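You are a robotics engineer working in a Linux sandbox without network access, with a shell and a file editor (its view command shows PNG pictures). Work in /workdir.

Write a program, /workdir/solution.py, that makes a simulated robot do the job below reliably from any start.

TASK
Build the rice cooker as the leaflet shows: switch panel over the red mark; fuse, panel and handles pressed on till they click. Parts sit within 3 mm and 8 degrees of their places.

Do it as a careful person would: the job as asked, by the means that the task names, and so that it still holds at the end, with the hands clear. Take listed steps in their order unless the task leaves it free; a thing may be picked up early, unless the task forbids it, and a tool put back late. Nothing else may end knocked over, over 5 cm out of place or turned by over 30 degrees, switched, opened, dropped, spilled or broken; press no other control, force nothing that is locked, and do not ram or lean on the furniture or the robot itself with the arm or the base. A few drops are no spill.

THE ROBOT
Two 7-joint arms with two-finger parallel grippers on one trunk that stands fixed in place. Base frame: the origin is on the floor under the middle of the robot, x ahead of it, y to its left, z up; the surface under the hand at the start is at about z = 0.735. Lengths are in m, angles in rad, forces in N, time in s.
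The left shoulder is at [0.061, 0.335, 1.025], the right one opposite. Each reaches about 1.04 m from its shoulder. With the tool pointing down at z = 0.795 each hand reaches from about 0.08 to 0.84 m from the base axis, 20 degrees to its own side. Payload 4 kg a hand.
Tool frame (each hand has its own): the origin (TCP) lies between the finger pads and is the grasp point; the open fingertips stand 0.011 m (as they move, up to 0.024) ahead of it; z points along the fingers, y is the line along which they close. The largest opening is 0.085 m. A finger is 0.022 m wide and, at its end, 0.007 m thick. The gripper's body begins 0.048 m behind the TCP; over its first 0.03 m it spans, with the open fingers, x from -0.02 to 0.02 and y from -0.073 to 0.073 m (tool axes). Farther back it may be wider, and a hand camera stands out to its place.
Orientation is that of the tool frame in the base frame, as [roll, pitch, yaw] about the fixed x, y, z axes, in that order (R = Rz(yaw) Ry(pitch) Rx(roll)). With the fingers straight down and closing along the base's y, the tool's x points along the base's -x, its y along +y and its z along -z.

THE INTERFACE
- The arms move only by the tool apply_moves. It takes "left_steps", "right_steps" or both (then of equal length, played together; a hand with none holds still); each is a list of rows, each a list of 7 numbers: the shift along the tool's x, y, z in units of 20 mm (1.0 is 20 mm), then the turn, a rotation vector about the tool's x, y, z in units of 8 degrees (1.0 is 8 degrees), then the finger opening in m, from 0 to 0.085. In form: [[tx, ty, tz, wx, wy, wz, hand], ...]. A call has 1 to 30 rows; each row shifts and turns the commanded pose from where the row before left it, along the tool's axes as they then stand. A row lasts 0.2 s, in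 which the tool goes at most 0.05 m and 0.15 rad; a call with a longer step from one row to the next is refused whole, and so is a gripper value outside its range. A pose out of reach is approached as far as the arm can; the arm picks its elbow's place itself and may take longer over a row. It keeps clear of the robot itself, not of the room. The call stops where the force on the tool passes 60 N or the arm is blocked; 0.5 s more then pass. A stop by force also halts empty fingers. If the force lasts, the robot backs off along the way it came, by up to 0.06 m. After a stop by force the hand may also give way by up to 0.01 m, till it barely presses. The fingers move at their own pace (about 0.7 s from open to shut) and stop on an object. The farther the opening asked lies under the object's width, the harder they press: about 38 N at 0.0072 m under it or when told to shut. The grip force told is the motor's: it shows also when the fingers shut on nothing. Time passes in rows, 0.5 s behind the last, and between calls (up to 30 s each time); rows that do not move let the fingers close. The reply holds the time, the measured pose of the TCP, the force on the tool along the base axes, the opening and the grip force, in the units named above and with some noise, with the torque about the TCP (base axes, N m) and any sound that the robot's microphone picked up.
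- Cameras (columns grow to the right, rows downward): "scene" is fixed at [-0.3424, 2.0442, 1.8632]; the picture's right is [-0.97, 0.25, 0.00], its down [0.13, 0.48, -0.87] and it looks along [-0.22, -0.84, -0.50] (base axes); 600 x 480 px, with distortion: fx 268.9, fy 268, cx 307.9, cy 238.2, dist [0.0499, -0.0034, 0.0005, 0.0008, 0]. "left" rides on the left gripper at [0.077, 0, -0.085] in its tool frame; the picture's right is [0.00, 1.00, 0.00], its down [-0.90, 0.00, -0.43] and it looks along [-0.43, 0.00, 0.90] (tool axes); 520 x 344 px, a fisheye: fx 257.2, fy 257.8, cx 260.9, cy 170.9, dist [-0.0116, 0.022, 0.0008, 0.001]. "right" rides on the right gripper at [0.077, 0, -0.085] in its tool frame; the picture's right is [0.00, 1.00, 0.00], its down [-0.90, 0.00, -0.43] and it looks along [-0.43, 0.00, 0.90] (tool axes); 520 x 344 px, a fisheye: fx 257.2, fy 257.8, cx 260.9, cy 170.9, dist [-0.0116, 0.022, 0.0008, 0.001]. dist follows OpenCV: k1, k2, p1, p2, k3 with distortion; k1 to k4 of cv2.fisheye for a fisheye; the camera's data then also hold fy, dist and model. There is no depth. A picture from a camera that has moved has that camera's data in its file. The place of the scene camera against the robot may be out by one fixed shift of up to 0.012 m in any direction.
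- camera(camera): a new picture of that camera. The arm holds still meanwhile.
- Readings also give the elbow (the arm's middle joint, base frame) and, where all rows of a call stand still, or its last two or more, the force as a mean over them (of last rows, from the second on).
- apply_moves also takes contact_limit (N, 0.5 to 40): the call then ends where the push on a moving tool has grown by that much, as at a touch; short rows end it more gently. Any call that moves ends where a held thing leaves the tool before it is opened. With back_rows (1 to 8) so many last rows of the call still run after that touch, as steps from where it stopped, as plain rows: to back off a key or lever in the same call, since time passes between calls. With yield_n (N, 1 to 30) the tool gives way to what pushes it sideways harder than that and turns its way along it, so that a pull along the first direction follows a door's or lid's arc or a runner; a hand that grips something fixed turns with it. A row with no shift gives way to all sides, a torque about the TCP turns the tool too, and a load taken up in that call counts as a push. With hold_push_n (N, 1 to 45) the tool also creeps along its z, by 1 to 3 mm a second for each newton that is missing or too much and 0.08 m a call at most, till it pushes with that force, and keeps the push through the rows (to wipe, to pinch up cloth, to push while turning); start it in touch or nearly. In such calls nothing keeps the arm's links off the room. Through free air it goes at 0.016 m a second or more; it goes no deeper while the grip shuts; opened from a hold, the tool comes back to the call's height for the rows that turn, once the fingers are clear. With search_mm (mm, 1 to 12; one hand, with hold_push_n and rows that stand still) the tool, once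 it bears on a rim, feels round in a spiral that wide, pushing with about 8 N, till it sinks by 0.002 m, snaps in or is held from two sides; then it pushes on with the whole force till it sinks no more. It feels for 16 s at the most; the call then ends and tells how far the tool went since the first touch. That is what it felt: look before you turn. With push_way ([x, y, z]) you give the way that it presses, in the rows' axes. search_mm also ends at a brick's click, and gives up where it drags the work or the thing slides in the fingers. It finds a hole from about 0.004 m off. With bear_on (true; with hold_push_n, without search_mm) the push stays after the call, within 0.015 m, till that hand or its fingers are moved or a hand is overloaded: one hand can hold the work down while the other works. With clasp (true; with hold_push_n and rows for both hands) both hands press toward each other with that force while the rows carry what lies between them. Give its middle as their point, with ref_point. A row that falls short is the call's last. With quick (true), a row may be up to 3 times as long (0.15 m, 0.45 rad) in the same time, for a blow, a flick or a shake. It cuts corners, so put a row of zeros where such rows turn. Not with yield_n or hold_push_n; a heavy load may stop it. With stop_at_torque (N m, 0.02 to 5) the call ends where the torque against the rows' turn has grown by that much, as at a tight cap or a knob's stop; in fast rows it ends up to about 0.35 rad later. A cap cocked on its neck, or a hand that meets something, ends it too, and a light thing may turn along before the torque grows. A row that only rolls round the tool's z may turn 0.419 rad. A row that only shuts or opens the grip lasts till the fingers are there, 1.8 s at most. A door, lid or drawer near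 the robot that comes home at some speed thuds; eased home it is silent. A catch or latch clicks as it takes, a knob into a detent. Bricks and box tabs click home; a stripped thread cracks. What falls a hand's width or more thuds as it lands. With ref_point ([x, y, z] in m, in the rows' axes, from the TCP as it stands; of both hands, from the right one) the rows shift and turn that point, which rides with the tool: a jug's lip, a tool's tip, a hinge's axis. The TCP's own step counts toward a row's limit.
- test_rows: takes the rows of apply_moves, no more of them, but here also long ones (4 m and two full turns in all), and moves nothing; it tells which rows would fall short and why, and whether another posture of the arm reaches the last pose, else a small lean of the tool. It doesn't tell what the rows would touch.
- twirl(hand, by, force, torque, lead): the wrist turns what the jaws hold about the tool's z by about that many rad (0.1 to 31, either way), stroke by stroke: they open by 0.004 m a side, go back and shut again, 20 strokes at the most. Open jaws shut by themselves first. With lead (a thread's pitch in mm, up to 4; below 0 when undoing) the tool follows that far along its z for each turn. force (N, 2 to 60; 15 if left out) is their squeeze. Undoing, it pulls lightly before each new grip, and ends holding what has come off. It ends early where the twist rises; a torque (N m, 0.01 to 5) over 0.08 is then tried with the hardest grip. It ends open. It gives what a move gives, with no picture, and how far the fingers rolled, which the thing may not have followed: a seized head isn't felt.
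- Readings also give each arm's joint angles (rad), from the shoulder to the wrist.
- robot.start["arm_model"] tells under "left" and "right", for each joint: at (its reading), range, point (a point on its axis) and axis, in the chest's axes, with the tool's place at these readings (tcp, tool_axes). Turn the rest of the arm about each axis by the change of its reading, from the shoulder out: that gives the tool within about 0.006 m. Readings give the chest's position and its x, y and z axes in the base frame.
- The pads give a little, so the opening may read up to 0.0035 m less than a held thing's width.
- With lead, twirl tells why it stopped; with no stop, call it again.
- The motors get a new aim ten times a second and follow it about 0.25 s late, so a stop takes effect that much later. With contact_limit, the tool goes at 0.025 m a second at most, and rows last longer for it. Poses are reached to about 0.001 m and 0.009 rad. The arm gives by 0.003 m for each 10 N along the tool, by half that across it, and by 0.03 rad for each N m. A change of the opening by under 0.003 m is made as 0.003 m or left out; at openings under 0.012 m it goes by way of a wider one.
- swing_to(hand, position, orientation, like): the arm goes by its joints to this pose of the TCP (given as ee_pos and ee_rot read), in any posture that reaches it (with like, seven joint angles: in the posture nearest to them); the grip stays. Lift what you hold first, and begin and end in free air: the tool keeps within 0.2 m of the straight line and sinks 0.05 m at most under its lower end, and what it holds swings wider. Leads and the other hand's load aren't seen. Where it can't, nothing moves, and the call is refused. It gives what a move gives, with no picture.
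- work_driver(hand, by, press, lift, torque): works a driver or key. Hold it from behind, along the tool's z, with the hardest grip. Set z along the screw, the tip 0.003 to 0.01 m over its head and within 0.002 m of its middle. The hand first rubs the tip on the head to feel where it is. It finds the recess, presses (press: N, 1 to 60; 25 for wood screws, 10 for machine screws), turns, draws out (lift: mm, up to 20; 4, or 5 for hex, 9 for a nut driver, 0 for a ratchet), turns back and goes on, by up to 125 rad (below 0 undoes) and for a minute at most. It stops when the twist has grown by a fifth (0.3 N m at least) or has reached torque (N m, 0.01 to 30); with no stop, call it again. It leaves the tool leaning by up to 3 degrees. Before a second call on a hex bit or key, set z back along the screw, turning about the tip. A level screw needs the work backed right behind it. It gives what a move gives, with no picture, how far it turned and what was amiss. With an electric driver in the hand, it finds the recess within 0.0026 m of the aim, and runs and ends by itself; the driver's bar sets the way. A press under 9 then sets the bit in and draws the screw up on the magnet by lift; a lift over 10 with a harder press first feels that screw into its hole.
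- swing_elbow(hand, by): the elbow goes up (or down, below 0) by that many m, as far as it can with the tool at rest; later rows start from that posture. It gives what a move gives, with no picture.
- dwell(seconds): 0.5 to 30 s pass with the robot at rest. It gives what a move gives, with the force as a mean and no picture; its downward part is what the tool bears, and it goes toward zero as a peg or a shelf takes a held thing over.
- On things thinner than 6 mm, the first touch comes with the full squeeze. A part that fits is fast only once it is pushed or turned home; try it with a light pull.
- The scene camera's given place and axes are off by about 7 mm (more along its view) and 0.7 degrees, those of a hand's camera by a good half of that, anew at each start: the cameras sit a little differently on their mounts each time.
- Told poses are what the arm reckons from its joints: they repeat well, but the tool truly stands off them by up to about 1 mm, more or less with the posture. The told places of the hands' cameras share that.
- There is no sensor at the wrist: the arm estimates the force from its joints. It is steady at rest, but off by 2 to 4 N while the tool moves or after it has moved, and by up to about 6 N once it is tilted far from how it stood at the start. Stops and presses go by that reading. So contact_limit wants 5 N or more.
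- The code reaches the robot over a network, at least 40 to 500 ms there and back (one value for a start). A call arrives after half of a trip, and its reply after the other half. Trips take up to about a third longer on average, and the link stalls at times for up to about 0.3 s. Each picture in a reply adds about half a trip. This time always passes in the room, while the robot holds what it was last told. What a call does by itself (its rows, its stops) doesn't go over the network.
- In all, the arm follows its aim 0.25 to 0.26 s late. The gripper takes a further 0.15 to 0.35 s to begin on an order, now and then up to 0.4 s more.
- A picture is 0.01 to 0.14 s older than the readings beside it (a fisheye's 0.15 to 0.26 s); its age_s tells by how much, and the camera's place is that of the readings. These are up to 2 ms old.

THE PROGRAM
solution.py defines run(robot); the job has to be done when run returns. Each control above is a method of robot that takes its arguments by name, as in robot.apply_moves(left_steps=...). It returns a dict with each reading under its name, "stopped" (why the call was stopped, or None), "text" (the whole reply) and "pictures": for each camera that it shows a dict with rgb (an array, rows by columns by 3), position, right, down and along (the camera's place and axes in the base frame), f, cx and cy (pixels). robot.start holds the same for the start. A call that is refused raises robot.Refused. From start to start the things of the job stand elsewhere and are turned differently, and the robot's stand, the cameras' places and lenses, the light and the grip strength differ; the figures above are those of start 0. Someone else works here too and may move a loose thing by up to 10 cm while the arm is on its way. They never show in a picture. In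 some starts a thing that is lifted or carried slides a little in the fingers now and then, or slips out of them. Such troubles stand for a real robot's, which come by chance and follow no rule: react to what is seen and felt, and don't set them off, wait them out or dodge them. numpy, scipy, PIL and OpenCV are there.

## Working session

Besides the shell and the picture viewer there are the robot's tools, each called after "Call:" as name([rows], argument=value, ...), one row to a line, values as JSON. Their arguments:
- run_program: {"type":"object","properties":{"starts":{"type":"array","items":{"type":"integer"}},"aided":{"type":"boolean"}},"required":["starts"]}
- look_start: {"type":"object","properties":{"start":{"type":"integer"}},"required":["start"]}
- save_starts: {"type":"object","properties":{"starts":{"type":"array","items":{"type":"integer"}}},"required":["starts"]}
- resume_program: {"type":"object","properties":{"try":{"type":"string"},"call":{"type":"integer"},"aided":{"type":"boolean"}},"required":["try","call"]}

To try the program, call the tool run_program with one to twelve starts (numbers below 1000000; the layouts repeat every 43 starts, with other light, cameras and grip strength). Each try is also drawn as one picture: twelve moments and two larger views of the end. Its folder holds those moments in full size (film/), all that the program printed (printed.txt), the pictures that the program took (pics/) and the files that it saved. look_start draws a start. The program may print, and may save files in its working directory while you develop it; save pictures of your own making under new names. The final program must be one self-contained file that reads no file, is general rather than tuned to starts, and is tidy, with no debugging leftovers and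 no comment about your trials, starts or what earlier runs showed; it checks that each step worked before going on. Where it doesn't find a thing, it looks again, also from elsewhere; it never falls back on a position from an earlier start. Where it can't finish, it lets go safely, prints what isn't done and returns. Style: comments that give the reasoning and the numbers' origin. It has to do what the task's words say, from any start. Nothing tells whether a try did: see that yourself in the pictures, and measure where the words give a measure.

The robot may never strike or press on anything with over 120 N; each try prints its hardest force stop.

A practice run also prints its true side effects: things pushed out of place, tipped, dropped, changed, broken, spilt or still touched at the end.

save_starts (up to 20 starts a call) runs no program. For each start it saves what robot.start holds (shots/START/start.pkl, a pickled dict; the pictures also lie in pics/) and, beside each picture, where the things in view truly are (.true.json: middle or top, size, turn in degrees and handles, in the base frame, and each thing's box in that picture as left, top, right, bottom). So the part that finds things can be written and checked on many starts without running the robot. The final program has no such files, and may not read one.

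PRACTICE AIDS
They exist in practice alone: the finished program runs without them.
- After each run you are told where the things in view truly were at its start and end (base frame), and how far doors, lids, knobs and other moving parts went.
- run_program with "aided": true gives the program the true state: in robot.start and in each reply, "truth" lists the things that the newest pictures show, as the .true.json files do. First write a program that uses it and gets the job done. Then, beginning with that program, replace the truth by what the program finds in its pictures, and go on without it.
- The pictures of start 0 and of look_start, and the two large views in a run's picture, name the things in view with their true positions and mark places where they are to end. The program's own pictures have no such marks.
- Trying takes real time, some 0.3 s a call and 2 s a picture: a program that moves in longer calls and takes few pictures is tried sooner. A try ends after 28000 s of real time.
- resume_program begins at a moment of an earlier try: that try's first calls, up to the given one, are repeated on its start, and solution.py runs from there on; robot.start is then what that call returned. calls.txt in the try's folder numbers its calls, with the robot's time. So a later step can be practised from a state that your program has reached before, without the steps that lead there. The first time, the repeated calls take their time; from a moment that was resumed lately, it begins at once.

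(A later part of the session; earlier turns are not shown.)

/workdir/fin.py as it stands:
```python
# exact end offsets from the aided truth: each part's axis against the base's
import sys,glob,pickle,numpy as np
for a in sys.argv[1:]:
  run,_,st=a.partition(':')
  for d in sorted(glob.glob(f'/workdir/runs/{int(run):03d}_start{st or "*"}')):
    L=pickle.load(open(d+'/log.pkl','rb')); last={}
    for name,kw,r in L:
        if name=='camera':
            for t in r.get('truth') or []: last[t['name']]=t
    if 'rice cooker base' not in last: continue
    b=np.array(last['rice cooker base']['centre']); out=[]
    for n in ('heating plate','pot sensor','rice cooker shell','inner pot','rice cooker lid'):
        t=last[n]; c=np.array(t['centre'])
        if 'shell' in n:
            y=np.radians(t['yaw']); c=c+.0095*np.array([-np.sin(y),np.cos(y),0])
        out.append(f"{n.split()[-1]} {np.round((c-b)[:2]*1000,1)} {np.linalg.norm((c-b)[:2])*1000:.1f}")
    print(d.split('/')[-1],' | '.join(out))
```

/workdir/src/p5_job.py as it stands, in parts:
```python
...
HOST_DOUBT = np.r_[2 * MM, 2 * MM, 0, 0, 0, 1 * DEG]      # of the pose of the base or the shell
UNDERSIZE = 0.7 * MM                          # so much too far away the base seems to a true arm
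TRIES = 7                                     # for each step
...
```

Call:
run_program(starts=[331,317,272,263,349,350], aided=true)

```text
start 331: the program ran to its end; ended at 1223 s after 678 calls; force stops 0; side effects: none; picture: runs/053_start331/film.png
truly, at the start (base frame, m): rice cooker base middle [0.628, -0.088, 0.748], turned -88.0 degrees; ceramic post middle [0.477, 0.026, 0.746], turned 109.0 degrees; ceramic post middle [0.405, -0.096, 0.746], turned 71.0 degrees; ceramic post middle [0.758, -0.198, 0.746], turned 149.0 degrees; switch arm middle [0.413, -0.184, 0.739], turned -172.0 degrees; sensor spring middle [0.596, -0.225, 0.741], turned -3.0 degrees; heating plate middle [0.368, 0.079, 0.745], turned -67.0 degrees; pot sensor middle [0.544, 0.066, 0.743], turned 35.0 degrees; rice cooker shell middle [0.679, 0.158, 0.785], turned -94.0 degrees; inner pot middle [0.692, -0.384, 0.78], turned -88.0 degrees; rice cooker lid middle [0.469, -0.375, 0.756], turned 137.0 degrees; thermal fuse middle [0.764, -0.106, 0.741], turned -173.0 degrees; switch panel middle [0.494, -0.183, 0.743], turned -155.0 degrees; side handle middle [0.5, -0.109, 0.744], turned -78.0 degrees; side handle middle [0.698, -0.219, 0.744], turned 72.0 degrees; steel thumb nut middle [0.535, 0.313, 0.741], turned -90.0 degrees
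truly, at the end (base frame, m): rice cooker base middle [0.629, -0.088, 0.748], turned -88.0 degrees; heating plate middle [0.629, -0.087, 0.764], turned -88.0 degrees; pot sensor middle [0.629, -0.088, 0.771], turned 43.0 degrees; rice cooker shell middle [0.62, -0.087, 0.801], turned -89.0 degrees; inner pot middle [0.63, -0.087, 0.818], turned -86.0 degrees; rice cooker lid middle [0.63, -0.087, 0.877], turned 144.0 degrees; switch panel middle [0.538, -0.089, 0.787], turned -88.0 degrees; side handle middle [0.627, 0.007, 0.83], turned -87.0 degrees; side handle middle [0.631, -0.182, 0.83], turned 90.0 degrees; motor end bell middle [0.525, 0.393, 0.754], turned 0.0 degrees; motor stator middle [0.525, 0.478, 0.753], turned 0.0 degrees; front fan guard middle [0.7, 0.371, 0.754], turned 0.0 degrees; motor rotor middle [0.755, 0.508, 0.8], turned -90.0 degrees; guard cap middle [0.755, 0.581, 0.742], turned -90.0 degrees
end 678 1223 left 0

start 317: the program ran to its end; ended at 1656 s after 826 calls; force stops 0; side effects: none; picture: runs/053_start317/film.png
truly, at the start (base frame, m): rice cooker base middle [0.626, -0.111, 0.748], turned -110.0 degrees; ceramic post middle [0.465, 0.028, 0.746], turned -145.0 degrees; ceramic post middle [0.355, -0.145, 0.746], turned 2.0 degrees; ceramic post middle [0.438, -0.008, 0.746], turned 123.0 degrees; switch arm middle [0.49, -0.207, 0.739], turned -4.0 degrees; sensor spring middle [0.524, -0.275, 0.741], turned -144.0 degrees; heating plate middle [0.433, 0.155, 0.745], turned 140.0 degrees; pot sensor middle [0.766, -0.181, 0.743], turned 26.0 degrees; rice cooker shell middle [0.688, 0.123, 0.785], turned -93.0 degrees; inner pot middle [0.715, -0.36, 0.78], turned -90.0 degrees; rice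 cooker lid middle [0.534, -0.388, 0.756], turned 96.0 degrees; thermal fuse middle [0.748, -0.252, 0.741], turned 4.0 degrees; switch panel middle [0.417, -0.303, 0.743], turned 165.0 degrees; side handle middle [0.415, -0.163, 0.744], turned -160.0 degrees; side handle middle [0.384, -0.223, 0.744], turned 112.0 degrees; steel thumb nut middle [0.535, 0.313, 0.741], turned -90.0 degrees
truly, at the end (base frame, m): rice cooker base middle [0.627, -0.11, 0.748], turned -110.0 degrees; rice cooker shell middle [0.619, -0.107, 0.801], turned -111.0 degrees; inner pot middle [0.628, -0.111, 0.818], turned -95.0 degrees; rice cooker lid middle [0.628, -0.11, 0.877], turned 95.0 degrees; switch panel middle [0.542, -0.078, 0.787], turned -109.0 degrees; side handle middle [0.594, -0.198, 0.83], turned -112.0 degrees; side handle middle [0.661, -0.022, 0.83], turned 70.0 degrees; motor end bell middle [0.525, 0.393, 0.754], turned 0.0 degrees; motor stator middle [0.525, 0.478, 0.753], turned 0.0 degrees; steel thumb nut middle [0.48, 0.313, 0.741], turned -90.0 degrees; steel thumb nut middle [0.535, 0.313, 0.741], turned -90.0 degrees; front fan guard middle [0.7, 0.371, 0.754], turned 0.0 degrees; motor rotor middle [0.755, 0.508, 0.8], turned -90.0 degrees; guard cap middle [0.755, 0.581, 0.742], turned -90.0 degrees
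end 826 1655 left 0

start 272: the program ran to its end; ended at 1227 s after 719 calls; force stops 0; side effects: none; picture: runs/053_start272/film.png
truly, at the start (base frame, m): rice cooker base middle [0.614, -0.205, 0.748], turned -90.0 degrees; ceramic post middle [0.498, -0.085, 0.746], turned 113.0 degrees; ceramic post middle [0.554, -0.322, 0.746], turned 152.0 degrees; ceramic post middle [0.501, -0.038, 0.746], turned -69.0 degrees; switch arm middle [0.482, -0.226, 0.739], turned 0.0 degrees; sensor spring middle [0.502, -0.141, 0.741], turned -49.0 degrees; heating plate middle [0.444, 0.093, 0.745], turned -3.0 degrees; pot sensor middle [0.658, -0.334, 0.743], turned 120.0 degrees; rice cooker shell middle [0.673, 0.048, 0.785], turned -93.0 degrees; inner pot middle [0.715, -0.46, 0.78], turned -90.0 degrees; rice cooker lid middle [0.535, -0.441, 0.756], turned -86.0 degrees; thermal fuse middle [0.757, -0.209, 0.741], turned -174.0 degrees; switch panel middle [0.409, -0.266, 0.743], turned -20.0 degrees; side handle middle [0.39, -0.179, 0.744], turned -18.0 degrees; side handle middle [0.383, -0.396, 0.744], turned 21.0 degrees; steel thumb nut middle [0.48, 0.213, 0.741], turned -90.0 degrees
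truly, at the end (base frame, m): rice cooker base middle [0.615, -0.205, 0.748], turned -90.0 degrees; rice cooker shell middle [0.606, -0.205, 0.801], turned -90.0 degrees; inner pot middle [0.616, -0.205, 0.818], turned -89.0 degrees; rice cooker lid middle [0.615, -0.205, 0.877], turned -85.0 degrees; switch panel middle [0.524, -0.206, 0.787], turned -90.0 degrees; side handle middle [0.615, -0.111, 0.83], turned -89.0 degrees; side handle middle [0.616, -0.3, 0.83], turned 90.0 degrees; motor end bell middle [0.525, 0.293, 0.754], turned 0.0 degrees; motor stator middle [0.525, 0.378, 0.753], turned 0.0 degrees; steel thumb nut middle [0.535, 0.213, 0.741], turned -90.0 degrees; front fan guard middle [0.7, 0.271, 0.754], turned 0.0 degrees; motor rotor middle [0.755, 0.408, 0.8], turned -90.0 degrees; guard cap middle [0.755, 0.481, 0.742], turned -90.0 degrees
end 719 1227 left 0

start 263: the program ran to its end; ended at 1512 s after 824 calls; force stops 0; side effects: none; picture: runs/053_start263/film.png
truly, at the start (base frame, m): rice cooker base middle [0.605, -0.099, 0.748], turned -90.0 degrees; ceramic post middle [0.44, -0.114, 0.746], turned 84.0 degrees; ceramic post middle [0.575, -0.228, 0.746], turned 152.0 degrees; ceramic post middle [0.45, 0.055, 0.746], turned 47.0 degrees; switch arm middle [0.364, -0.139, 0.739], turned 24.0 degrees; sensor spring middle [0.724, -0.015, 0.741], turned -44.0 degrees; heating plate middle [0.445, 0.185, 0.745], turned -67.0 degrees; pot sensor middle [0.745, -0.147, 0.743], turned -49.0 degrees; rice cooker shell middle [0.693, 0.14, 0.785], turned -92.0 degrees; inner pot middle [0.708, -0.368, 0.78], turned -91.0 degrees; rice cooker lid middle [0.354, -0.35, 0.756], turned 92.0 degrees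; thermal fuse middle [0.536, 0.035, 0.741], turned 4.0 degrees; switch panel middle [0.72, -0.236, 0.743], turned 137.0 degrees; side handle middle [0.435, -0.018, 0.744], turned 13.0 degrees; side handle middle [0.508, -0.222, 0.744], turned -63.0 degrees; steel thumb nut middle [0.535, 0.313, 0.741], turned -90.0 degrees
truly, at the end (base frame, m): rice cooker base middle [0.605, -0.099, 0.748], turned -90.0 degrees; heating plate middle [0.607, -0.098, 0.764], turned -90.0 degrees; rice cooker shell middle [0.597, -0.098, 0.801], turned -90.0 degrees; inner pot middle [0.606, -0.099, 0.818], turned -92.0 degrees; rice cooker lid middle [0.606, -0.098, 0.877], turned 94.0 degrees; switch panel middle [0.514, -0.099, 0.787], turned -90.0 degrees; motor end bell middle [0.525, 0.393, 0.754], turned 0.0 degrees; motor stator middle [0.525, 0.478, 0.753], turned 0.0 degrees; steel thumb nut middle [0.48, 0.313, 0.741], turned -90.0 degrees; steel thumb nut middle [0.535, 0.313, 0.741], turned -90.0 degrees; front fan guard middle [0.7, 0.371, 0.754], turned 0.0 degrees; motor rotor middle [0.755, 0.508, 0.8], turned -90.0 degrees; guard cap middle [0.755, 0.581, 0.742], turned -90.0 degrees
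end 824 1512 left 0

start 349: the program ran to its end; ended at 1721 s after 803 calls; force stops 0; side effects: none; picture: runs/053_start349/film.png
truly, at the start (base frame, m): rice cooker base middle [0.605, -0.099, 0.748], turned -90.0 degrees; ceramic post middle [0.44, -0.114, 0.746], turned 84.0 degrees; ceramic post middle [0.575, -0.228, 0.746], turned 152.0 degrees; ceramic post middle [0.45, 0.055, 0.746], turned 47.0 degrees; switch arm middle [0.364, -0.139, 0.739], turned 24.0 degrees; sensor spring middle [0.724, -0.015, 0.741], turned -44.0 degrees; heating plate middle [0.445, 0.185, 0.745], turned -67.0 degrees; pot sensor middle [0.745, -0.147, 0.743], turned -49.0 degrees; rice cooker shell middle [0.693, 0.14, 0.785], turned -92.0 degrees; inner pot middle [0.708, -0.368, 0.78], turned -91.0 degrees; rice cooker lid middle [0.354, -0.35, 0.756], turned 92.0 degrees; thermal fuse middle [0.536, 0.035, 0.741], turned 4.0 degrees; switch panel middle [0.72, -0.236, 0.743], turned 137.0 degrees; side handle middle [0.435, -0.018, 0.744], turned 13.0 degrees; side handle middle [0.508, -0.222, 0.744], turned -63.0 degrees; steel thumb nut middle [0.535, 0.313, 0.741], turned -90.0 degrees
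truly, at the end (base frame, m): rice cooker base middle [0.606, -0.098, 0.748], turned -90.0 degrees; heating plate middle [0.606, -0.098, 0.764], turned -90.0 degrees; rice cooker shell middle [0.596, -0.098, 0.801], turned -90.0 degrees; inner pot middle [0.606, -0.098, 0.818], turned -92.0 degrees; rice cooker lid middle [0.605, -0.098, 0.877], turned 91.0 degrees; switch panel middle [0.514, -0.098, 0.787], turned -90.0 degrees; motor end bell middle [0.525, 0.393, 0.754], turned 0.0 degrees; motor stator middle [0.525, 0.478, 0.753], turned 0.0 degrees; steel thumb nut middle [0.48, 0.313, 0.741], turned -90.0 degrees; steel thumb nut middle [0.535, 0.313, 0.741], turned -90.0 degrees; front fan guard middle [0.7, 0.371, 0.754], turned 0.0 degrees; motor rotor middle [0.755, 0.508, 0.8], turned -90.0 degrees; guard cap middle [0.755, 0.581, 0.742], turned -90.0 degrees
end 803 1721 left 0

start 350: the program ran to its end; ended at 1378 s after 737 calls; force stops 0; side effects: none; picture: runs/053_start350/film.png
truly, at the start (base frame, m): rice cooker base middle [0.614, -0.105, 0.748], turned -90.0 degrees; ceramic post middle [0.508, -0.083, 0.746], turned 165.0 degrees; ceramic post middle [0.388, -0.126, 0.746], turned -87.0 degrees; ceramic post middle [0.734, -0.249, 0.746], turned 50.0 degrees; switch arm middle [0.477, -0.192, 0.739], turned -114.0 degrees; sensor spring middle [0.408, -0.022, 0.741], turned -162.0 degrees; heating plate middle [0.474, 0.191, 0.745], turned 12.0 degrees; pot sensor middle [0.746, -0.088, 0.743], turned 18.0 degrees; rice cooker shell middle [0.679, 0.161, 0.785], turned -86.0 degrees; inner pot middle [0.687, -0.376, 0.78], turned -97.0 degrees; rice cooker lid middle [0.427, -0.351, 0.756], turned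 137.0 degrees; thermal fuse middle [0.615, 0.018, 0.741], turned 176.0 degrees; switch panel middle [0.681, -0.244, 0.743], turned 167.0 degrees; side handle middle [0.458, 0.05, 0.744], turned 78.0 degrees; side handle middle [0.603, -0.24, 0.744], turned 120.0 degrees; steel thumb nut middle [0.48, 0.313, 0.741], turned -90.0 degrees
truly, at the end (base frame, m): rice cooker base middle [0.615, -0.105, 0.748], turned -90.0 degrees; heating plate middle [0.617, -0.105, 0.764], turned 30.0 degrees; pot sensor middle [0.617, -0.104, 0.771], turned 19.0 degrees; rice cooker shell middle [0.607, -0.105, 0.801], turned -90.0 degrees; inner pot middle [0.617, -0.105, 0.818], turned -98.0 degrees; rice cooker lid middle [0.617, -0.105, 0.877], turned 137.0 degrees; switch panel middle [0.525, -0.104, 0.787], turned -90.0 degrees; side handle middle [0.617, -0.011, 0.83], turned 90.0 degrees; motor end bell middle [0.525, 0.393, 0.754], turned 0.0 degrees; motor stator middle [0.525, 0.478, 0.753], turned 0.0 degrees; front fan guard middle [0.7, 0.371, 0.754], turned 0.0 degrees; motor rotor middle [0.755, 0.508, 0.8], turned -90.0 degrees; guard cap middle [0.755, 0.581, 0.742], turned -90.0 degrees
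end 737 1377 left 0
```

```bash
cd /workdir && grep -H "gauge\|looking again\|trial" runs/053_*/dev.txt | cut -c1-150; python fin.py 53; grep -n "seat \|host " runs/053_start331/dev.txt | cut -c1-120 | head -40
```

```text
runs/053_start263/dev.txt:  gauge left 0.6 [  0.92 353.  ]
runs/053_start263/dev.txt:  gauge right -1.0 [  0.92 353.  ]
runs/053_start263/dev.txt:  trial [0. 0.]
runs/053_start263/dev.txt:the sensor spring is not where it was; looking again
runs/053_start263/dev.txt:  trial [-0.9  0. ]
runs/053_start272/dev.txt:  gauge right -0.1 [  0.93 353.  ]
runs/053_start317/dev.txt:  gauge left -2.7 [  0.92 353.  ]
runs/053_start317/dev.txt:  gauge right -0.7 [  0.91 352.  ]
runs/053_start317/dev.txt:the thermal fuse has slipped out of the fingers; looking again
runs/053_start317/dev.txt:the pot sensor has slipped out of the fingers; looking again
runs/053_start317/dev.txt:  trial [0.9 0. ]
runs/053_start317/dev.txt:  trial [-0.9  0. ]
runs/053_start317/dev.txt:the lid has slipped out of the fingers; looking again
runs/053_start331/dev.txt:  gauge left -0.2 [  0.94 354.  ]
runs/053_start331/dev.txt:  gauge right 2.7 [  0.94 349.  ]
runs/053_start331/dev.txt:  trial [0.  0.9]
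runs/053_start349/dev.txt:  gauge left -0.3 [  0.94 353.  ]
runs/053_start349/dev.txt:  gauge right -1.4 [  0.92 353.  ]
runs/053_start349/dev.txt:the ceramic post is not where it was; looking again
runs/053_start349/dev.txt:the left hand has no clear way; looking again
runs/053_start350/dev.txt:  gauge left -1.2 [  0.94 354.  ]
runs/053_start350/dev.txt:  gauge right -0.4 [  0.95 355.  ]
runs/053_start350/dev.txt:the thermal fuse has slipped out of the fingers; looking again
053_start263 plate [2. 1.] 2.2 | sensor [2. 2.] 2.8 | shell [1.5 1. ] 1.8 | pot [1. 0.] 1.0 | lid [1. 1.] 1.4
053_start272 plate [1. 0.] 1.0 | sensor [2. 0.] 2.0 | shell [0.5 0. ] 0.5 | pot [1. 0.] 1.0 | lid [0. 0.] 0.0
053_start317 plate [1. 0.] 1.0 | sensor [2. 0.] 2.0 | shell [ 0.9 -0.4] 1.0 | pot [ 1. -1.] 1.4 | lid [1. 0.] 1.0
053_start331 plate [0. 1.] 1.0 | sensor [0. 0.] 0.0 | shell [0.5 1.2] 1.3 | pot [1. 1.] 1.4 | lid [1. 1.] 1.4
053_start349 plate [0. 0.] 0.0 | sensor [0. 1.] 1.0 | shell [-0.5  0. ] 0.5 | pot [0. 0.] 0.0 | lid [-1.  0.] 1.0
053_start350 plate [2. 0.] 2.0 | sensor [2. 1.] 2.2 | shell [1.5 0. ] 1.5 | pot [2. 0.] 2.0 | lid [2. 0.] 2.0
16:  [58] host base 0.89/255 d[ 2.  -0.6  0. ] r[ 0.   0.  -0.2] | t-e [-2.6  0.5  0. ] tilt 0
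18:  [65] host base 0.91/278 d[-0.  -0.2  0. ] r[0.  0.  0.2] | t-e [-2.6  0.7  0. ] tilt 0
19:  [65] seat post 0.95/64 d[ 0.1 -0.1  0. ] r[0. 0. 0.] | t-e [-1.6  1.   0. ] tilt 0
25:  [84] host base 0.86/138 d[-2.3  0.5  0. ] r[ 0.   0.  -0.2] | t-e [-0.2  0.2  0. ] tilt 0
27:  [91] host base 0.89/268 d[0.2 0.4 0. ] r[ 0.  0. -0.] | t-e [-0.4 -0.2  0. ] tilt 0
28:  [91] seat post 1.00/63 d[-0.1 -0.   0. ] r[0. 0. 0.] | t-e [ 0.1 -0.7  0. ] tilt 0
34:  [109] host base 0.81/200 d[ 1.5 -0.9  0. ] r[0.  0.  0.2] | t-e [-1.9  0.7  0. ] tilt 0
36:  [115] host base 0.91/360 d[0.3 0.5 0. ] r[ 0.   0.  -0.1] | t-e [-2.2  0.2  0. ] tilt 0
37:  [115] seat post 0.95/63 d[0.2 0.  0. ] r[0. 0. 0.] | t-e [-1.9  1.4  0. ] tilt 0
60:  [175] host base 0.84/200 d[ 0.1 -0.2  0. ] r[0.  0.  0.1] | t-e [-2.3  0.4  0. ] tilt 0
63:  [181] host base 0.86/195 d[-0.   0.1  0. ] r[0.  0.  0.1] | t-e [-2.3  0.3  0. ] tilt 0
78:  [218] host base 0.85/246 d[-1.5  1.   0. ] r[ 0.   0.  -0.2] | t-e [-0.8 -0.7  0. ] tilt 0
80:  [225] host base 0.88/484 d[-0.3 -0.2  0. ] r[ 0.  0. -0.] | t-e [-0.5 -0.5  0. ] tilt 0
81:  [225] seat arm 0.87/78 d[-0.7 -0.1  0. ] r[ 0.   0.  -0.4] | t-e [-0.8  0.5  0. ] tilt 0
87:  [245] host base 0.80/493 d[ 2.  -0.8  0. ] r[0.  0.  0.1] | t-e [-2.5  0.2  0. ] tilt 0
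89:  [252] host base 0.85/608 d[0.  0.2 0. ] r[0.  0.  0.1] | t-e [-2.5 -0.   0. ] tilt 0
90:  [252] seat spring 0.53/49 d[0.5 0.1 0. ] r[0. 0. 0.] | t-e [-2.  -0.1  0. ] tilt 0
96:  [271] host base 0.75/111 d[0.2 0.5 0. ] r[0.  0.  0.3] | t-e [-2.7 -0.5  0. ] tilt 0
98:  [278] host base 0.68/216 d[-0.2  0.2  0. ] r[ 0.  0. -0.] | t-e [-2.5 -0.6  0. ] tilt 0
99:  [278] seat plate 0.78/182 d[-0.1 -0.1  0. ] r[ 0.   0.  -0.5] | t-e [-1.4  0.5 -0.2] tilt 0
110:  [302] host base 0.74/352 d[-0.9 -1.   0. ] r[ 0.   0.  -0.3] | t-e [-1.6  0.4  0. ] tilt 0
112:  [308] host base 0.78/361 d[ 0.3 -0.3  0. ] r[ 0.   0.  -0.3] | t-e [-1.9  0.6  0. ] tilt 0
113:  [308] seat sensor 0.93/68 d[ 0.4 -0.4  0. ] r[0. 0. 0.] | t-e [-1.3  1.   0. ] tilt 0
149:  [387] host base 0.92/284 d[-0.6  1.1  0. ] r[0.  0.  0.1] | t-e [-0.8 -0.9  0. ] tilt 0
151:  [394] host base 0.86/346 d[-0.2 -0.1  0. ] r[ 0.   0.  -0.1] | t-e [-0.6 -0.8  0. ] tilt 0
152:  [394] seat shell 0.87/253 d[ 0.1 -0.4  0. ] r[ 0.   0.  -0.2] | t-e [ 0.8 -0.   0. ] tilt 0
154:  [400] host shell 0.92/226 d[1.9 0.1 0. ] r[ 0.  0. -0.] | t-e [-0.9 -0.5  0. ] tilt 0
155:  [400] host plate 0.96/167 d[ 1.7 -0.3  0. ] r[0. 0. 0.] | t-e [-1.3  0.6 -0.2] tilt 0
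157:  [405] host shell 0.64/219 d[ 0.3 -2.1  0. ] r[0.  0.  0.1] | t-e [-1.2  1.7  0. ] tilt 0
158:  [405] host plate 0.98/169 d[ 0.1 -1.4  0. ] r[ 0.   0.  -0.1] | t-e [-1.3  1.9 -0.2] tilt 0
162:  [411] host shell 0.73/191 d[0.  0.8 0. ] r[ 0.   0.  -0.5] | t-e [-1.3  0.8  0. ] tilt 0
167:  [428] host shell 0.64/134 d[0.2 0.2 0. ] r[ 0.  0. -0.] | t-e [-1.5  0.6  0. ] tilt 0
174:  [442] host shell 0.91/254 d[0.2 1.9 0. ] r[0.  0.  0.8] | t-e [-0.6 -0.2  0. ] tilt 0
175:  [442] host plate 0.98/170 d[0.  1.8 0. ] r[0.  0.  0.3] | t-e [-1.4  0.2 -0.2] tilt 0
177:  [447] host shell 0.72/258 d[-0.2 -2.3  0. ] r[0. 0. 0.] | t-e [-0.4  2.   0. ] tilt 0
178:  [447] host plate 0.98/170 d[-0.2 -1.6  0. ] r[ 0.   0.  -0.1] | t-e [-1.2  1.8 -0.2] tilt 0
187:  [460] host shell 0.91/125 d[-1.3  1.9  0. ] r[ 0.   0.  -0.1] | t-e [0.9 0.1 0. ] tilt 0
192:  [476] host shell 0.96/70 d[0.  0.1 0. ] r[ 0.  0. -0.] | t-e [ 0.9 -0.   0. ] tilt 0
200:  [493] host shell 0.93/257 d[-0.6 -0.2  0. ] r[ 0.   0.  -1.1] | t-e [-0.6 -0.   0. ] tilt 0
201:  [493] host plate 0.97/167 d[0.3 1.5 0. ] r[ 0.   0.  -0.1] | t-e [-1.4  0.3 -0.2] tilt 0
```

```bash
cd /workdir && sed -i 's/^UNDERSIZE = 0.7 \* MM /UNDERSIZE = 1.2 * MM /' src/p5_job.py && grep -n "no clear way" -B14 -A8 runs/053_start349/dev.txt | cut -c1-170; grep -n "SEAT\| down \|looking again" runs/053_start349/dev.txt | cut -c1-150
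```

```text
100-  [247] host base 0.91/385 d[-0.  -0.4  0. ] r[0.  0.  0.2] | t-e [-0.8  0.4  0. ] tilt 0
101-  lower 1.0 False
102-  [254] host base 0.85/612 d[-0.3 -0.1  0. ] r[ 0.   0.  -0.2] | t-e [-0.4  0.5  0. ] tilt 0
103-  [254] seat spring 0.78/49 d[-0.9 -1.6  0. ] r[0. 0. 0.] | t-e [0.5 2.1 0. ] tilt 0
104-[254] t=564 heating plate SEAT right w52 [445. 184. 744.] h-112 l0 -> [ 605. -100.  755.] h-135 l0
105-  check  (2)
106-  [262] loose plate 0.79/182 d[ 0.2 -0.3  0. ] r[0.  0.  0.1] | t-e [0.1 1.1 0.5] tilt 0
107-  [267] load plate 0.81/125 d[-0.9  0.2  0.5] r[ 0.4 -0.4  0.1] | t-e [ 1.4 -1.1 -0.1] tilt 0
108-  [272] load plate 0.86/128 d[ 0.5  0.1 -0. ] r[-0.3  1.  -0.2] | t-e [ 0.3 -0.4 -0.2] tilt 1
109-  [272] host base 0.68/112 d[-0.1  0.4  0. ] r[0. 0. 0.] | t-e [-0.3  0.2  0. ] tilt 0
110-  lower 1.1 True
111-  [278] host base 0.68/225 d[ 0.1 -0.3  0. ] r[0. 0. 0.] | t-e [-0.5  0.4  0. ] tilt 0
112-  [278] seat plate 0.83/185 d[-0.1  0.3  0. ] r[ 0.   0.  -0.3] | t-e [-0.4  1.1 -0.2] tilt 0
113-  check  (4)
114:the left hand has no clear way; looking again
115-   still shell [   0.82 1521.  ]
116-  [303] still base 0.79/2530 d[-0.3  0.9  0. ] r[ 0.   0.  -0.3] | t-e [-0.2 -0.4  0. ] tilt 0
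117-   still inner pot [  0.8 927. ]
118-   still lid [  0.97 571.  ]
119-   still switch panel [  0.95 536.  ]
120-   still side handle [  0.97 500.  ]
121-   still side handle [  0.93 510.  ]
122-   still pot sensor [  0.88 426.  ]
10:[37] t=116 ceramic post SEAT right w15 [ 575. -228.  746.] h90 l0 -> [647. -99. 743.] h90 l0
13:the ceramic post is not where it was; looking again
31:[65] t=167 ceramic post SEAT right w15 [ 556. -283.  746.] h90 l0 -> [647. -99. 743.] h90 l0
40:[90] t=221 ceramic post SEAT left w15 [ 440. -114.  746.] h-90 l0 -> [585. -62. 743.] h-90 l0
49:[115] t=270 ceramic post SEAT right w15 [450.  55. 746.] h90 l0 -> [ 584. -135.  743.] h90 l0
63:[149] t=340 thermal fuse down right w26 [536.  34. 741.] h94 l35 -> [520.  55. 735.] h150 l55
75:[179] t=407 thermal fuse SEAT right w12 [519.  56. 743.] h-121 l0 -> [ 628. -137.  743.] h-90 l0
86:[206] t=466 switch arm SEAT right w9 [ 352. -113.  739.] h-65 l14 -> [605. -99. 743.] h180 l14
95:[230] t=514 sensor spring SEAT right w16 [723. -14. 741.] h-120 l14 -> [606. -99. 751.] h-120 l14
104:[254] t=564 heating plate SEAT right w52 [445. 184. 744.] h-112 l0 -> [ 605. -100.  755.] h-135 l0
114:the left hand has no clear way; looking again
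128:[310] t=691 pot sensor SEAT right w25 [ 745. -146.  743.] h45 l7 -> [605. -99. 768.] h45 l7
161:[379] t=851 shell SEAT left w5 [703. 140. 785.] h-92 l0 -> [606. -99. 751.] h-90 l0
177:[414] t=923 side handle SEAT right w46 [ 508. -223.  743.] h-63 l0 -> [ 606. -194.  821.] h-90 l0
197:[455] t=1004 side handle SEAT right w46 [435. -18. 743.] h-166 l0 -> [606.  -3. 821.] h-90 l0
216:[496] t=1086 switch panel down right w46 [ 720. -237.  743.] h-133 l0 -> [341. -26. 743.] h-133 l0
236:[532] t=1160 switch panel down left w46 [361.  -3. 743.] h-133 l40 -> [360.  -5. 735.] h-120 l50
250:[565] t=1229 switch panel SEAT left w46 [360.  -4. 763.] h-120 l7 -> [515. -98. 759.] h-1 l7
281:[642] t=1390 inner pot SEAT right w8 [ 707. -369.  780.] h-135 l25 -> [606. -99. 780.] h-135 l25
309:[703] t=1515 lid SEAT right w30 [ 354. -349.  756.] h-180 l7 -> [607. -98. 856.] h180 l7
```

```bash
cd /workdir && cat src/p4_plan.py
```

```text
# ---------------------------------------------------------------- ways through the room

WIDE_BERTH = 18 * MM    # kept from everything on the way over the bench
ELBOW = 52 * MM         # the arm's radius at its middle joint, rounded up
SPARE = 0.2             # rad that a plan leaves each joint short of its limit
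OVER_ALL = 140 * MM     # the tool point's height at which the fingers clear the shell by as much


class Bench:
    """All that is known to stand on and around the bench."""

    def __init__(self, hands):
        self.hands, self.furniture, self.things = hands, [], []
        self.mat = self.corners = None                    # the mat's pose, and the area to search

    def furnish(self, mat):
        self.mat, self.corners = mat, mat[:2, 3] + np.array([(-0.42, -0.38), (0.25, 0.46)])
        self.furniture = [Thing(WALL, mat), Thing(NEXT_PLACE, mat), Thing(LEAFLET, mat @ LEAFLET_ON_MAT)]

    def besides(self, *things):
        return [thing for thing in self.things if thing not in things]

    def apart_from(self, thing):
        """The parts that stay behind when this one is carried off."""
        return [other for other in self.besides(thing) if not (thing and other.host is thing)]

    def around(self, thing):
        return self.besides(thing) + self.furniture

    def loose(self, thing):
        """The other parts that are not built in."""
        return [other for other in self.besides(thing) if not other.host and other.kind is not BASE]

    @contextmanager
    def without(self, things):
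        """For planning: these things are gone meanwhile."""
        before, self.things = self.things, self.besides(*things)
        try:
            yield
        finally:
            self.things = before

    def above(self, x, y, z, heading):
        """A pose of the tool over the mat; from its middle in mm, heading in degrees."""
        return self.mat @ frame(np.array([x, y, z]) * MM, tool_axes(heading * DEG))

    def home(self, hand):
        """Where a hand waits while the other one works: aside, but far enough out that the
        upper arm does not stand upright, where the shoulder's joints line up."""
        return self.above(-200, 520, 170, -90) if hand.side == "left" else self.above(-225, -250, 170, 90)

    def gap(self, hand, poses, balls, ignore=None):
        """The least distance (up to 30 mm) of these balls, riding on the tool, from anything."""
        poses = np.array(poses)
        points = (balls[:, :3] @ poses[:, :3, :3].transpose(0, 2, 1) + poses[:, None, :3, 3]).reshape(-1, 3)
        radii = np.tile(balls[:, 3], len(poses))
        idle = [Thing(IDLE_HAND, frame(self.home(other)[:3, 3]))
                for other in self.hands if other is not hand]
        least = min(30 * MM, (points[:, 2] - radii).min() - BENCH_Z)
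        for thing in self.apart_from(ignore) + self.furniture + idle:
            local = carry(inverse(thing.pose), points)
            near = np.maximum(thing.kind.low - local, local - thing.kind.high).max(1) - radii < least
            if near.any():
                # Parts may stand close to the wall, which is drawn 10 mm too near: it needs less berth.
                gap = (thing.distance(points[near]) - radii[near]).min()
                least = min(least, 6 * gap if thing.kind is WALL else gap)
        return least

    def follow(self, hand, angles, poses, spare=SPARE, berth=WIDE_BERTH):
        """The joint angles after these poses, or None if a joint or the wall is in the way."""
        if np.linalg.norm(hand.chain.wrist(np.array(poses)), axis=1).max() > STRETCH + 3 * MM:
            return None
        result = hand.chain.follow(angles, poses, spare)
        if result and self.furniture[0].distance(result[1]).min() > ELBOW + berth:
            return result[0]
        return None

    def way(self, hand, start, angles, goal, opening, load=None, hold=None, spare=SPARE, berth=WIDE_BERTH):
        """Legs (up, over, down) as low as is safe, and the joint angles at their end; or None."""
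        balls = hand_balls(opening)
        if load:
            balls = np.vstack([balls, np.c_[carry(hold, load.kind.skin), np.zeros(len(load.kind.skin))]])

        def clear(first, last, laps, margin):
            return self.gap(hand, [first] + glide(first, last, laps, 12 * MM), balls, load) >= margin

        def over(pose, level):
            """The pose at that level, drawn into reach and away from the wall."""
            pose = hand.chain.drawn_in(raised(pose, max(level - pose[2, 3], 0)))
            room = (self.furniture[0].distance(carry(pose, balls[:, :3])) - balls[:, 3]).min()
            return frame(max(4 * MM - room, 0) * self.mat[:3, 1]) @ pose

        def reached(first, last, laps):
            return [hand.chain.drawn_in(pose) for pose in glide(first, last, laps)]

        # The way up and the way down may come as close to things as their ends do.
        tight = min(0.5 * MM, self.gap(hand, [start, goal], balls, load) - 0.5 * MM)
        # A load is carried low, where a slip does least harm. An empty hand goes over the tallest
        # part, since someone may have moved it.
        lowest = min(start[2, 3], goal[2, 3]) if load else BENCH_Z + OVER_ALL
        # From under one of the shell's ledges, the way leads aside before it leads up.
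        exits = [frame((*polar(30 * MM, bearing), 0)) @ start for bearing in range(0, 360, 30)]
        roofed = load and not clear(start, raised(start, 60 * MM), 0, tight)
        out = max(exits, key=lambda pose: self.gap(hand, [pose], balls, load)) if roofed else start
        if not clear(start, out, 0, tight):
            return None
        for laps in (0, 1, -1):
            if self.follow(hand, angles, reached(start, goal, laps), spare, berth) is None:
                continue
            for level in np.arange(lowest, BENCH_Z + 0.36, 15 * MM):
                first, last = over(out, level), over(goal, level)
                if not (clear(first, last, laps, berth) and clear(out, first, 0, tight)
                        and clear(last, goal, 0, tight)):
                    continue
                legs = [glide(start, out), glide(out, first), reached(first, last, laps), glide(last, goal)]
                legs = [leg for leg, before in zip(legs, (start, out, first, last))
                        if not np.allclose(leg[-1], before, atol=1e-4)]
                end = self.follow(hand, angles, sum(legs, [start]), spare, berth)
                if end is not None:
                    return legs, end
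        return None


# ---------------------------------------------------------------- choosing hand and grip

ROOMY = 1.5             # the crowding of a hand that has 3.5 mm of room
HOVER = 45 * MM         # from this far above its grip the hand looks at a part once more
BACK = 120 * MM         # from this far behind the fingers come in for a push
PATIENCE = 100          # links of a chain of moves that are tried; each takes up to a second or so
Grip = namedtuple("Grip", "pose width opening cost")      # pose: the tool's, in the part's frame
Move = namedtuple("Move", "thing hand grip goal")
TURNED = [np.eye(3), ON_SIDE, ON_SIDE.T, ON_SIDE @ ON_SIDE]       # the rests that a part is turned to


def up_of(pose):
    """Which of its own axes points up."""
    axis = np.abs(pose[2, :3]).argmax()
    return tuple(np.sign(pose[2, axis]) * np.eye(3)[axis] + 0)


def levelled(pose):
    """The axes of a part that leans on something, once it lies flat."""
    up = pose[:3, :3] @ up_of(pose)
    return turn(unit(np.cross(up, Z)) * np.arccos(min(up[2], 1))) @ pose[:3, :3]


def level_grips(kind, pinch, up):
    """Fingertip places, tool axes and costs for lifting a part and setting it down as it is.
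    The hand leans only about the line along which the fingers close, so the pads stay flat."""
    heights, leans = kind.skin @ up, (0, 7, -7, 14, -14, 21, -21, 28, -28)
    for y, lean in itertools.product((pinch.direction, -pinch.direction), leans):
        z = -np.cos(lean * DEG) * up - np.sin(lean * DEG) * np.cross(y, up)
        # The leaning pad's lower corner goes as deep as the bite allows.
        lowest = max(heights.max() - kind.bite, heights.min() + 1.5 * MM)
        depth = heights.max() - lowest - PAD * abs(np.sin(lean * DEG))
        if depth > 2.5 * MM:
            # The pad's middle line crosses the pinch half way down the gripped stretch.
            crossing = pinch.point + (heights.max() - depth / 2 - pinch.point @ up) * up
            yield crossing - z * depth / 2 / (z @ up), y, z, pinch.cost + abs(lean) / 20


def tipping_grips(kind, pinch, up, up_after):
    """The same for a quarter turn: the hand leans by about half of it at either end."""
    for y, lean in itertools.product((pinch.direction, -pinch.direction), (35, 40, 45, 50, 55)):
        z = -np.cos(lean * DEG) * up - np.sin(lean * DEG) * up_after
        lowest = [max((kind.skin @ axis).max() - 25 * MM, (kind.skin @ axis).min() + 1.5 * MM)
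                  + PAD * abs(np.cross(y, z) @ axis) for axis in (up, up_after)]
        yield np.linalg.solve([up, up_after, y], [*lowest, pinch.point @ y]), y, z, 0


@cache
def grips(kind, up, up_after):
    """The grips for lifting a part with one of its axes up and setting it down with the same
    or the next one up."""
    up, up_after, found = np.array(up), np.array(up_after), []
    for pinch in kind.pinches:
        slant = max(abs(pinch.direction @ up), abs(pinch.direction @ up_after))
        if pinch.cost and abs((pinch.point - kind.middle) @ up) > 4.5 * MM:
            continue
        if slant < 0.1 and up @ up_after > 0.5:
            options = level_grips(kind, pinch, up)
        elif slant < 0.1 and up @ up_after > -0.5 and not pinch.cost:
            options = tipping_grips(kind, pinch, up, up_after)
        elif kind is POT and up @ Z > 0.5 < up_after @ Z:
            z = unit(np.cross(pinch.direction, np.cross(pinch.direction, Z)))
            options = [(pinch.point, side * pinch.direction, z, 0) for side in (1, -1)]
        else:
            continue
        opening = min(pinch.width + kind.spare, OPEN)
        balls = hand_balls(opening)
        for tip, y, z, cost in options:
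            pose = frame(tip - tip_ahead(pinch.width) * z, np.array([np.cross(y, z), y, z]).T)
            if (kind.distance(carry(pose, balls[:, :3])) - balls[:, 3]).min() > 1 * MM:
                found.append(Grip(pose, pinch.width, opening, cost))
    return found


@contextmanager
def supposing(thing, pose):
    """For planning: the thing stands at this pose meanwhile."""
    before, thing.pose = thing.pose, pose
    try:
        yield
    finally:
        thing.pose = before


class Planner:
    """Chooses the next move of a part: which hand, which grip, and where to."""

    def __init__(self, bench):
        self.bench, self.patience = bench, PATIENCE

    def crowding(self, hand, thing, pose, opening):
        """The cost of bringing the fingers straight down to this pose: nil with 8 mm of room."""
        balls = hand_balls(opening)
        if self.bench.gap(hand, [pose], balls, thing) < 0.5 * MM:
            return np.inf
        descent = [raised(pose, height * MM) for height in (6, 14, 24, 34, 45, 60, 80)]
        gap = self.bench.gap(hand, descent, balls, thing)
        return np.inf if gap < 1.5 * MM else max(8 * MM - gap, 0) / (3 * MM)

    def blindness(self, thing, pose, grip):
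        """The cost of a grip over which the camera cannot see a small part at this pose."""
        camera = carry(raised(pose @ grip.pose, HOVER), CAMERA)
        line = carry(pose, thing.kind.middle) - camera
        run = min(other.hit(camera, unit(line)[None])[0] for other in self.bench.besides(thing))
        # The last 12 mm may pass through the pin or the blade that takes the part.
        return 3 * (thing.kind not in LARGE and run < np.linalg.norm(line) - 12 * MM)

    def strain(self, hand, poses, hover):
        """The cost of the arm's posture over each of these poses: nil with 40 mm of leeway."""
        leeway = np.minimum(hand.chain.leeway(poses), hand.chain.leeway(raised(poses, hover)))
        return np.where(leeway > 4 * MM, np.maximum(1 - leeway / (40 * MM), 0), np.inf)

    def within_reach(self, thing, pose, spare, crowded=np.inf):
        """Whether a hand gets at the thing at this pose, less crowded than that, with the fingers
        so much wider apart than the thing."""
        return any(self.strain(hand, pose @ grip.pose, HOVER) < np.inf
                   and self.crowding(hand, thing, pose @ grip.pose, min(grip.width + spare, OPEN)) < crowded
                   for grip in grips(thing.kind, up_of(pose), up_of(pose)) for hand in self.bench.hands)

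    def liftable(self, thing, crowded=np.inf):
        return self.within_reach(thing, thing.pose, thing.kind.spare, crowded)

    def placeable(self, thing, seat):
        """Whether a hand gets at the seat, and no loose part lies under it or right beside it."""
        footprint = carry(seat, thing.kind.skin) * (1, 1, 0) + (BENCH_Z + 7 * MM) * Z
        return (all(other.distance(footprint).min() > 12 * MM for other in self.bench.loose(thing))
                and self.within_reach(thing, seat, thing.kind.release))

    def visit(self, hand, start, angles, end, hover, *held):
        """The joint angles after going over this pose, down to it and up again; or None."""
        above = raised(end, hover)
        way = self.bench.way(hand, start, angles, above, *held)
        return way and self.bench.follow(hand, way[1], glide(above, end) + glide(end, above))

    def moves(self, thing, goals, hover=HOVER, extra=0):
        """The moves that bring the thing to one of the goals in one grip: the best for each goal,
        the cheapest first. Room and joints are checked only for those that come to the top.
        The goals have the same side up; extra is what each costs of itself."""
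        options = grips(thing.kind, up_of(thing.pose), up_of(goals[0]))
        if not options:
            return
        picks = thing.pose @ np.array([grip.pose for grip in options])
        puts = np.array(goals)[:, None] @ np.array([grip.pose for grip in options])
        swings = np.array([apart(thing.pose, goal)[1] for goal in goals])
        queue = []
        for side, hand in enumerate(self.bench.hands):
            # Turning the part or the hand costs a little, so that of equal moves the plainest wins.
            costs = ((0.2 * swings + extra)[:, None] + self.strain(hand, puts, hover)
                     + [grip.cost + 0.1 * apart(hand.aim, pick)[1] for grip, pick in zip(options, picks)]
                     + self.strain(hand, picks, HOVER))
            queue += [(costs[goal, grip], False, side, goal, grip)
                      for goal, grip in np.argwhere(costs < np.inf)]
        heapq.heapify(queue)

        @cache
        def pick_crowding(hand, grip):
            return self.crowding(hand, thing, picks[grip], options[grip].opening)

        @cache
        def lifted(hand, grip):
            return self.visit(hand, hand.aim, hand.angles, picks[grip], HOVER, options[grip].opening)

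        done, failures = set(), 0
        while queue and failures < 40:
            cost, checked, side, goal, grip = heapq.heappop(queue)
            hand, put, width = self.bench.hands[side], puts[goal, grip], options[grip].width
            if goal in done or pick_crowding(hand, grip) == np.inf:
                continue
            if not checked:
                cost += (pick_crowding(hand, grip) + self.blindness(thing, thing.pose, options[grip])
                         + self.crowding(hand, thing, put, width + thing.kind.release)
                         + self.blindness(thing, goals[goal], options[grip]))
                if cost < np.inf:
                    heapq.heappush(queue, (cost, True, side, goal, grip))
            elif lifted(hand, grip) is not None:
                angles = self.visit(hand, raised(picks[grip], HOVER), lifted(hand, grip), put, hover,
                                    width, thing, inverse(options[grip].pose))
                home = self.bench.home(hand)
                if angles is not None and self.bench.way(hand, raised(put, hover), angles, home, width):
                    done.add(goal)
                    yield Move(thing, hand, options[grip], goals[goal])
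                else:
                    failures += 1

    def free_spots(self, thing):
        """Places on the bench with room around them, best where both hands reach well. The bench
        ends 437 mm before the mat's middle; small parts stay farther from there, as they may roll."""
        ahead = range(-320 if thing.kind in LARGE else -260, 121, 20)
        places = carry(self.bench.mat, patch(ahead, range(-280, 301, 20), [10]))
        size = thing.kind.high[0] if thing.kind in LARGE else thing.kind.reach
        rooms = {other: np.linalg.norm((places - other.middle)[:, :2], axis=1) - other.kind.high[0] - size
                 if other.kind in LARGE else other.distance(places) - size
                 for other in self.bench.around(thing)}
        room = np.min(list(rooms.values()), axis=0)
        # The hands want 70 mm around the base for their work.
        ease = np.min([left - 70 * MM * (other.kind is BASE and thing.kind in LARGE)
                       for other, left in rooms.items()], axis=0)
        far = np.max([np.linalg.norm(places - hand.chain.shoulder, axis=1)
                      for hand in self.bench.hands], axis=0)
        worth = np.minimum(ease, 70 * MM) - 0.15 * far - 0.1 * np.linalg.norm(places - thing.middle, axis=1)
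        spots = []
        for index in np.argsort(-worth):
            place = places[index, :2]
            if room[index] > 12 * MM and all(np.linalg.norm(place - spot) > 70 * MM for spot in spots):
                spots.append(place)
        return spots[:8]

    def set_downs(self, thing, rest):
        """Moves that lay the thing on a free spot, resting as given; the better spots first."""
        spots, headings = self.free_spots(thing), np.arange(0, 360, 30) * DEG
        goals = [resting(thing.kind, *spot, heading, rest) for spot in spots for heading in headings]
        if goals:
            yield from self.moves(thing, goals, extra=0.7 * np.arange(len(spots)).repeat(len(headings)))

    def chain(self, thing, seats, hover, shifts):
        """The first move of a chain that seats the thing: quarter turns until it is the right way
        up, with so many plain shifts among them, and then the move to the seat. Or None."""
        def turns_left(axes):
            return min(1 - np.dot(up_of(axes), up_of(seat)) for seat in seats)

        start = thing.pose
        self.patience -= 1
        if turns_left(start) == 0 and shifts == 0:
            same_side_up = [seat for seat in seats if up_of(seat) == up_of(start)]
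            return next(self.moves(thing, same_side_up, hover), None)
        options = [(rest, shifts) for rest in TURNED if turns_left(rest) == turns_left(start) - 1]
        if shifts:
            options.insert(0, (levelled(start), shifts - 1))
        for rest, shifts_left in options:
            for move in itertools.islice(self.set_downs(thing, rest), 14):
                if self.patience <= 0:
                    return None
                with supposing(thing, move.goal):
                    if self.chain(thing, seats, hover, shifts_left):
                        return move
        return None

    def clearing(self, thing, has_room):
        """A move that takes a loose part away, so that the thing comes to have room; or None."""
        def has_room_without(others):
            with self.bench.without(others):
                return has_room()

        hindrances = self.bench.loose(thing)
        if not has_room_without(hindrances):
            return None
        for other in list(hindrances):
            rest = [hindrance for hindrance in hindrances if hindrance is not other]
            hindrances = rest if has_room_without(rest) else hindrances
        for other in hindrances:
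            for move in itertools.islice(self.set_downs(other, levelled(other.pose)), 40):
                with supposing(other, move.goal):
                    if has_room_without([hindrance for hindrance in hindrances if hindrance is not other]):
                        return move
        return None

    def push(self, thing):
        """How shut fingers can push a hemmed-in part to where it is easily lifted: a hand and its
        poses along the bench; or None. The fingers' broad sides and the least lean come first."""
        points, middle = carry(thing.pose, thing.kind.skin), thing.middle
        leans = [0 * X] + [np.r_[polar(lean * DEG, toward), 0]
                           for lean in (15, 30, 42) for toward in range(0, 360, 45)]
        for length, bearing in itertools.product((50 * MM, 80 * MM, 110 * MM), range(0, 360, 20)):
            way = np.r_[polar(1, bearing), 0]
            track = np.vstack([points + share * length * way for share in np.arange(1, 11) / 10])
            if min(other.distance(track).min() for other in self.bench.around(thing)) < 0:
                continue
            with supposing(thing, frame(length * way) @ thing.pose):
                if not self.liftable(thing, ROOMY):
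                    continue
            behind = middle - (((middle - points) @ way).max() + PAD + 4 * MM) * way
            for lean, twist, hand in itertools.product(leans, (90, -90, 0, 180), self.bench.hands):
                axes = tool_axes((bearing + twist) * DEG, lean)
                tip = np.r_[behind[:2], BENCH_Z + 3 * MM + PAD * np.sin(np.linalg.norm(lean))]
                first = frame(tip - tip_ahead(0) * axes[:, 2], axes)
                poses = [first] + glide(first, frame((length + 8 * MM) * way) @ first, pace=10 * MM)
                # The fingers come and go along their own length, which takes them under a ledge.
                swept = np.array([[pose @ frame(-share * BACK * Z) for share in np.linspace(0, 1, 9)]
                                  for pose in poses])
                if (hand.chain.leeway(swept).min() > 4 * MM
                        and self.bench.gap(hand, swept[0], hand_balls(0)) > MM
                        and self.bench.gap(hand, np.vstack(swept), hand_balls(0), thing) > MM
                        and self.visit(hand, hand.aim, hand.angles, swept[0, -1], MM, 0) is not None):
                    return hand, poses
        return None

    def next_move(self, thing, seats, hover):
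        """Room is made first: at the seat, and where the thing lies."""
        for has_room in (lambda: self.placeable(thing, seats[0]), lambda: self.liftable(thing)):
            move = None if has_room() else self.clearing(thing, has_room)
            if move:
                return move
        if thing.kind is LEVER and up_of(thing.pose)[0]:
            # No grip turns the switch arm off its edge; but it topples once it leans by over 20 degrees.
            return next(self.set_downs(thing, turn(-58 * DEG * up_of(thing.pose)[0] * Y)), None)
        for shifts in range(3):
            self.patience = PATIENCE
            move = self.chain(thing, seats, hover, shifts)
            if move:
                return move
        return self.clearing(thing, lambda: self.liftable(thing, ROOMY))
```

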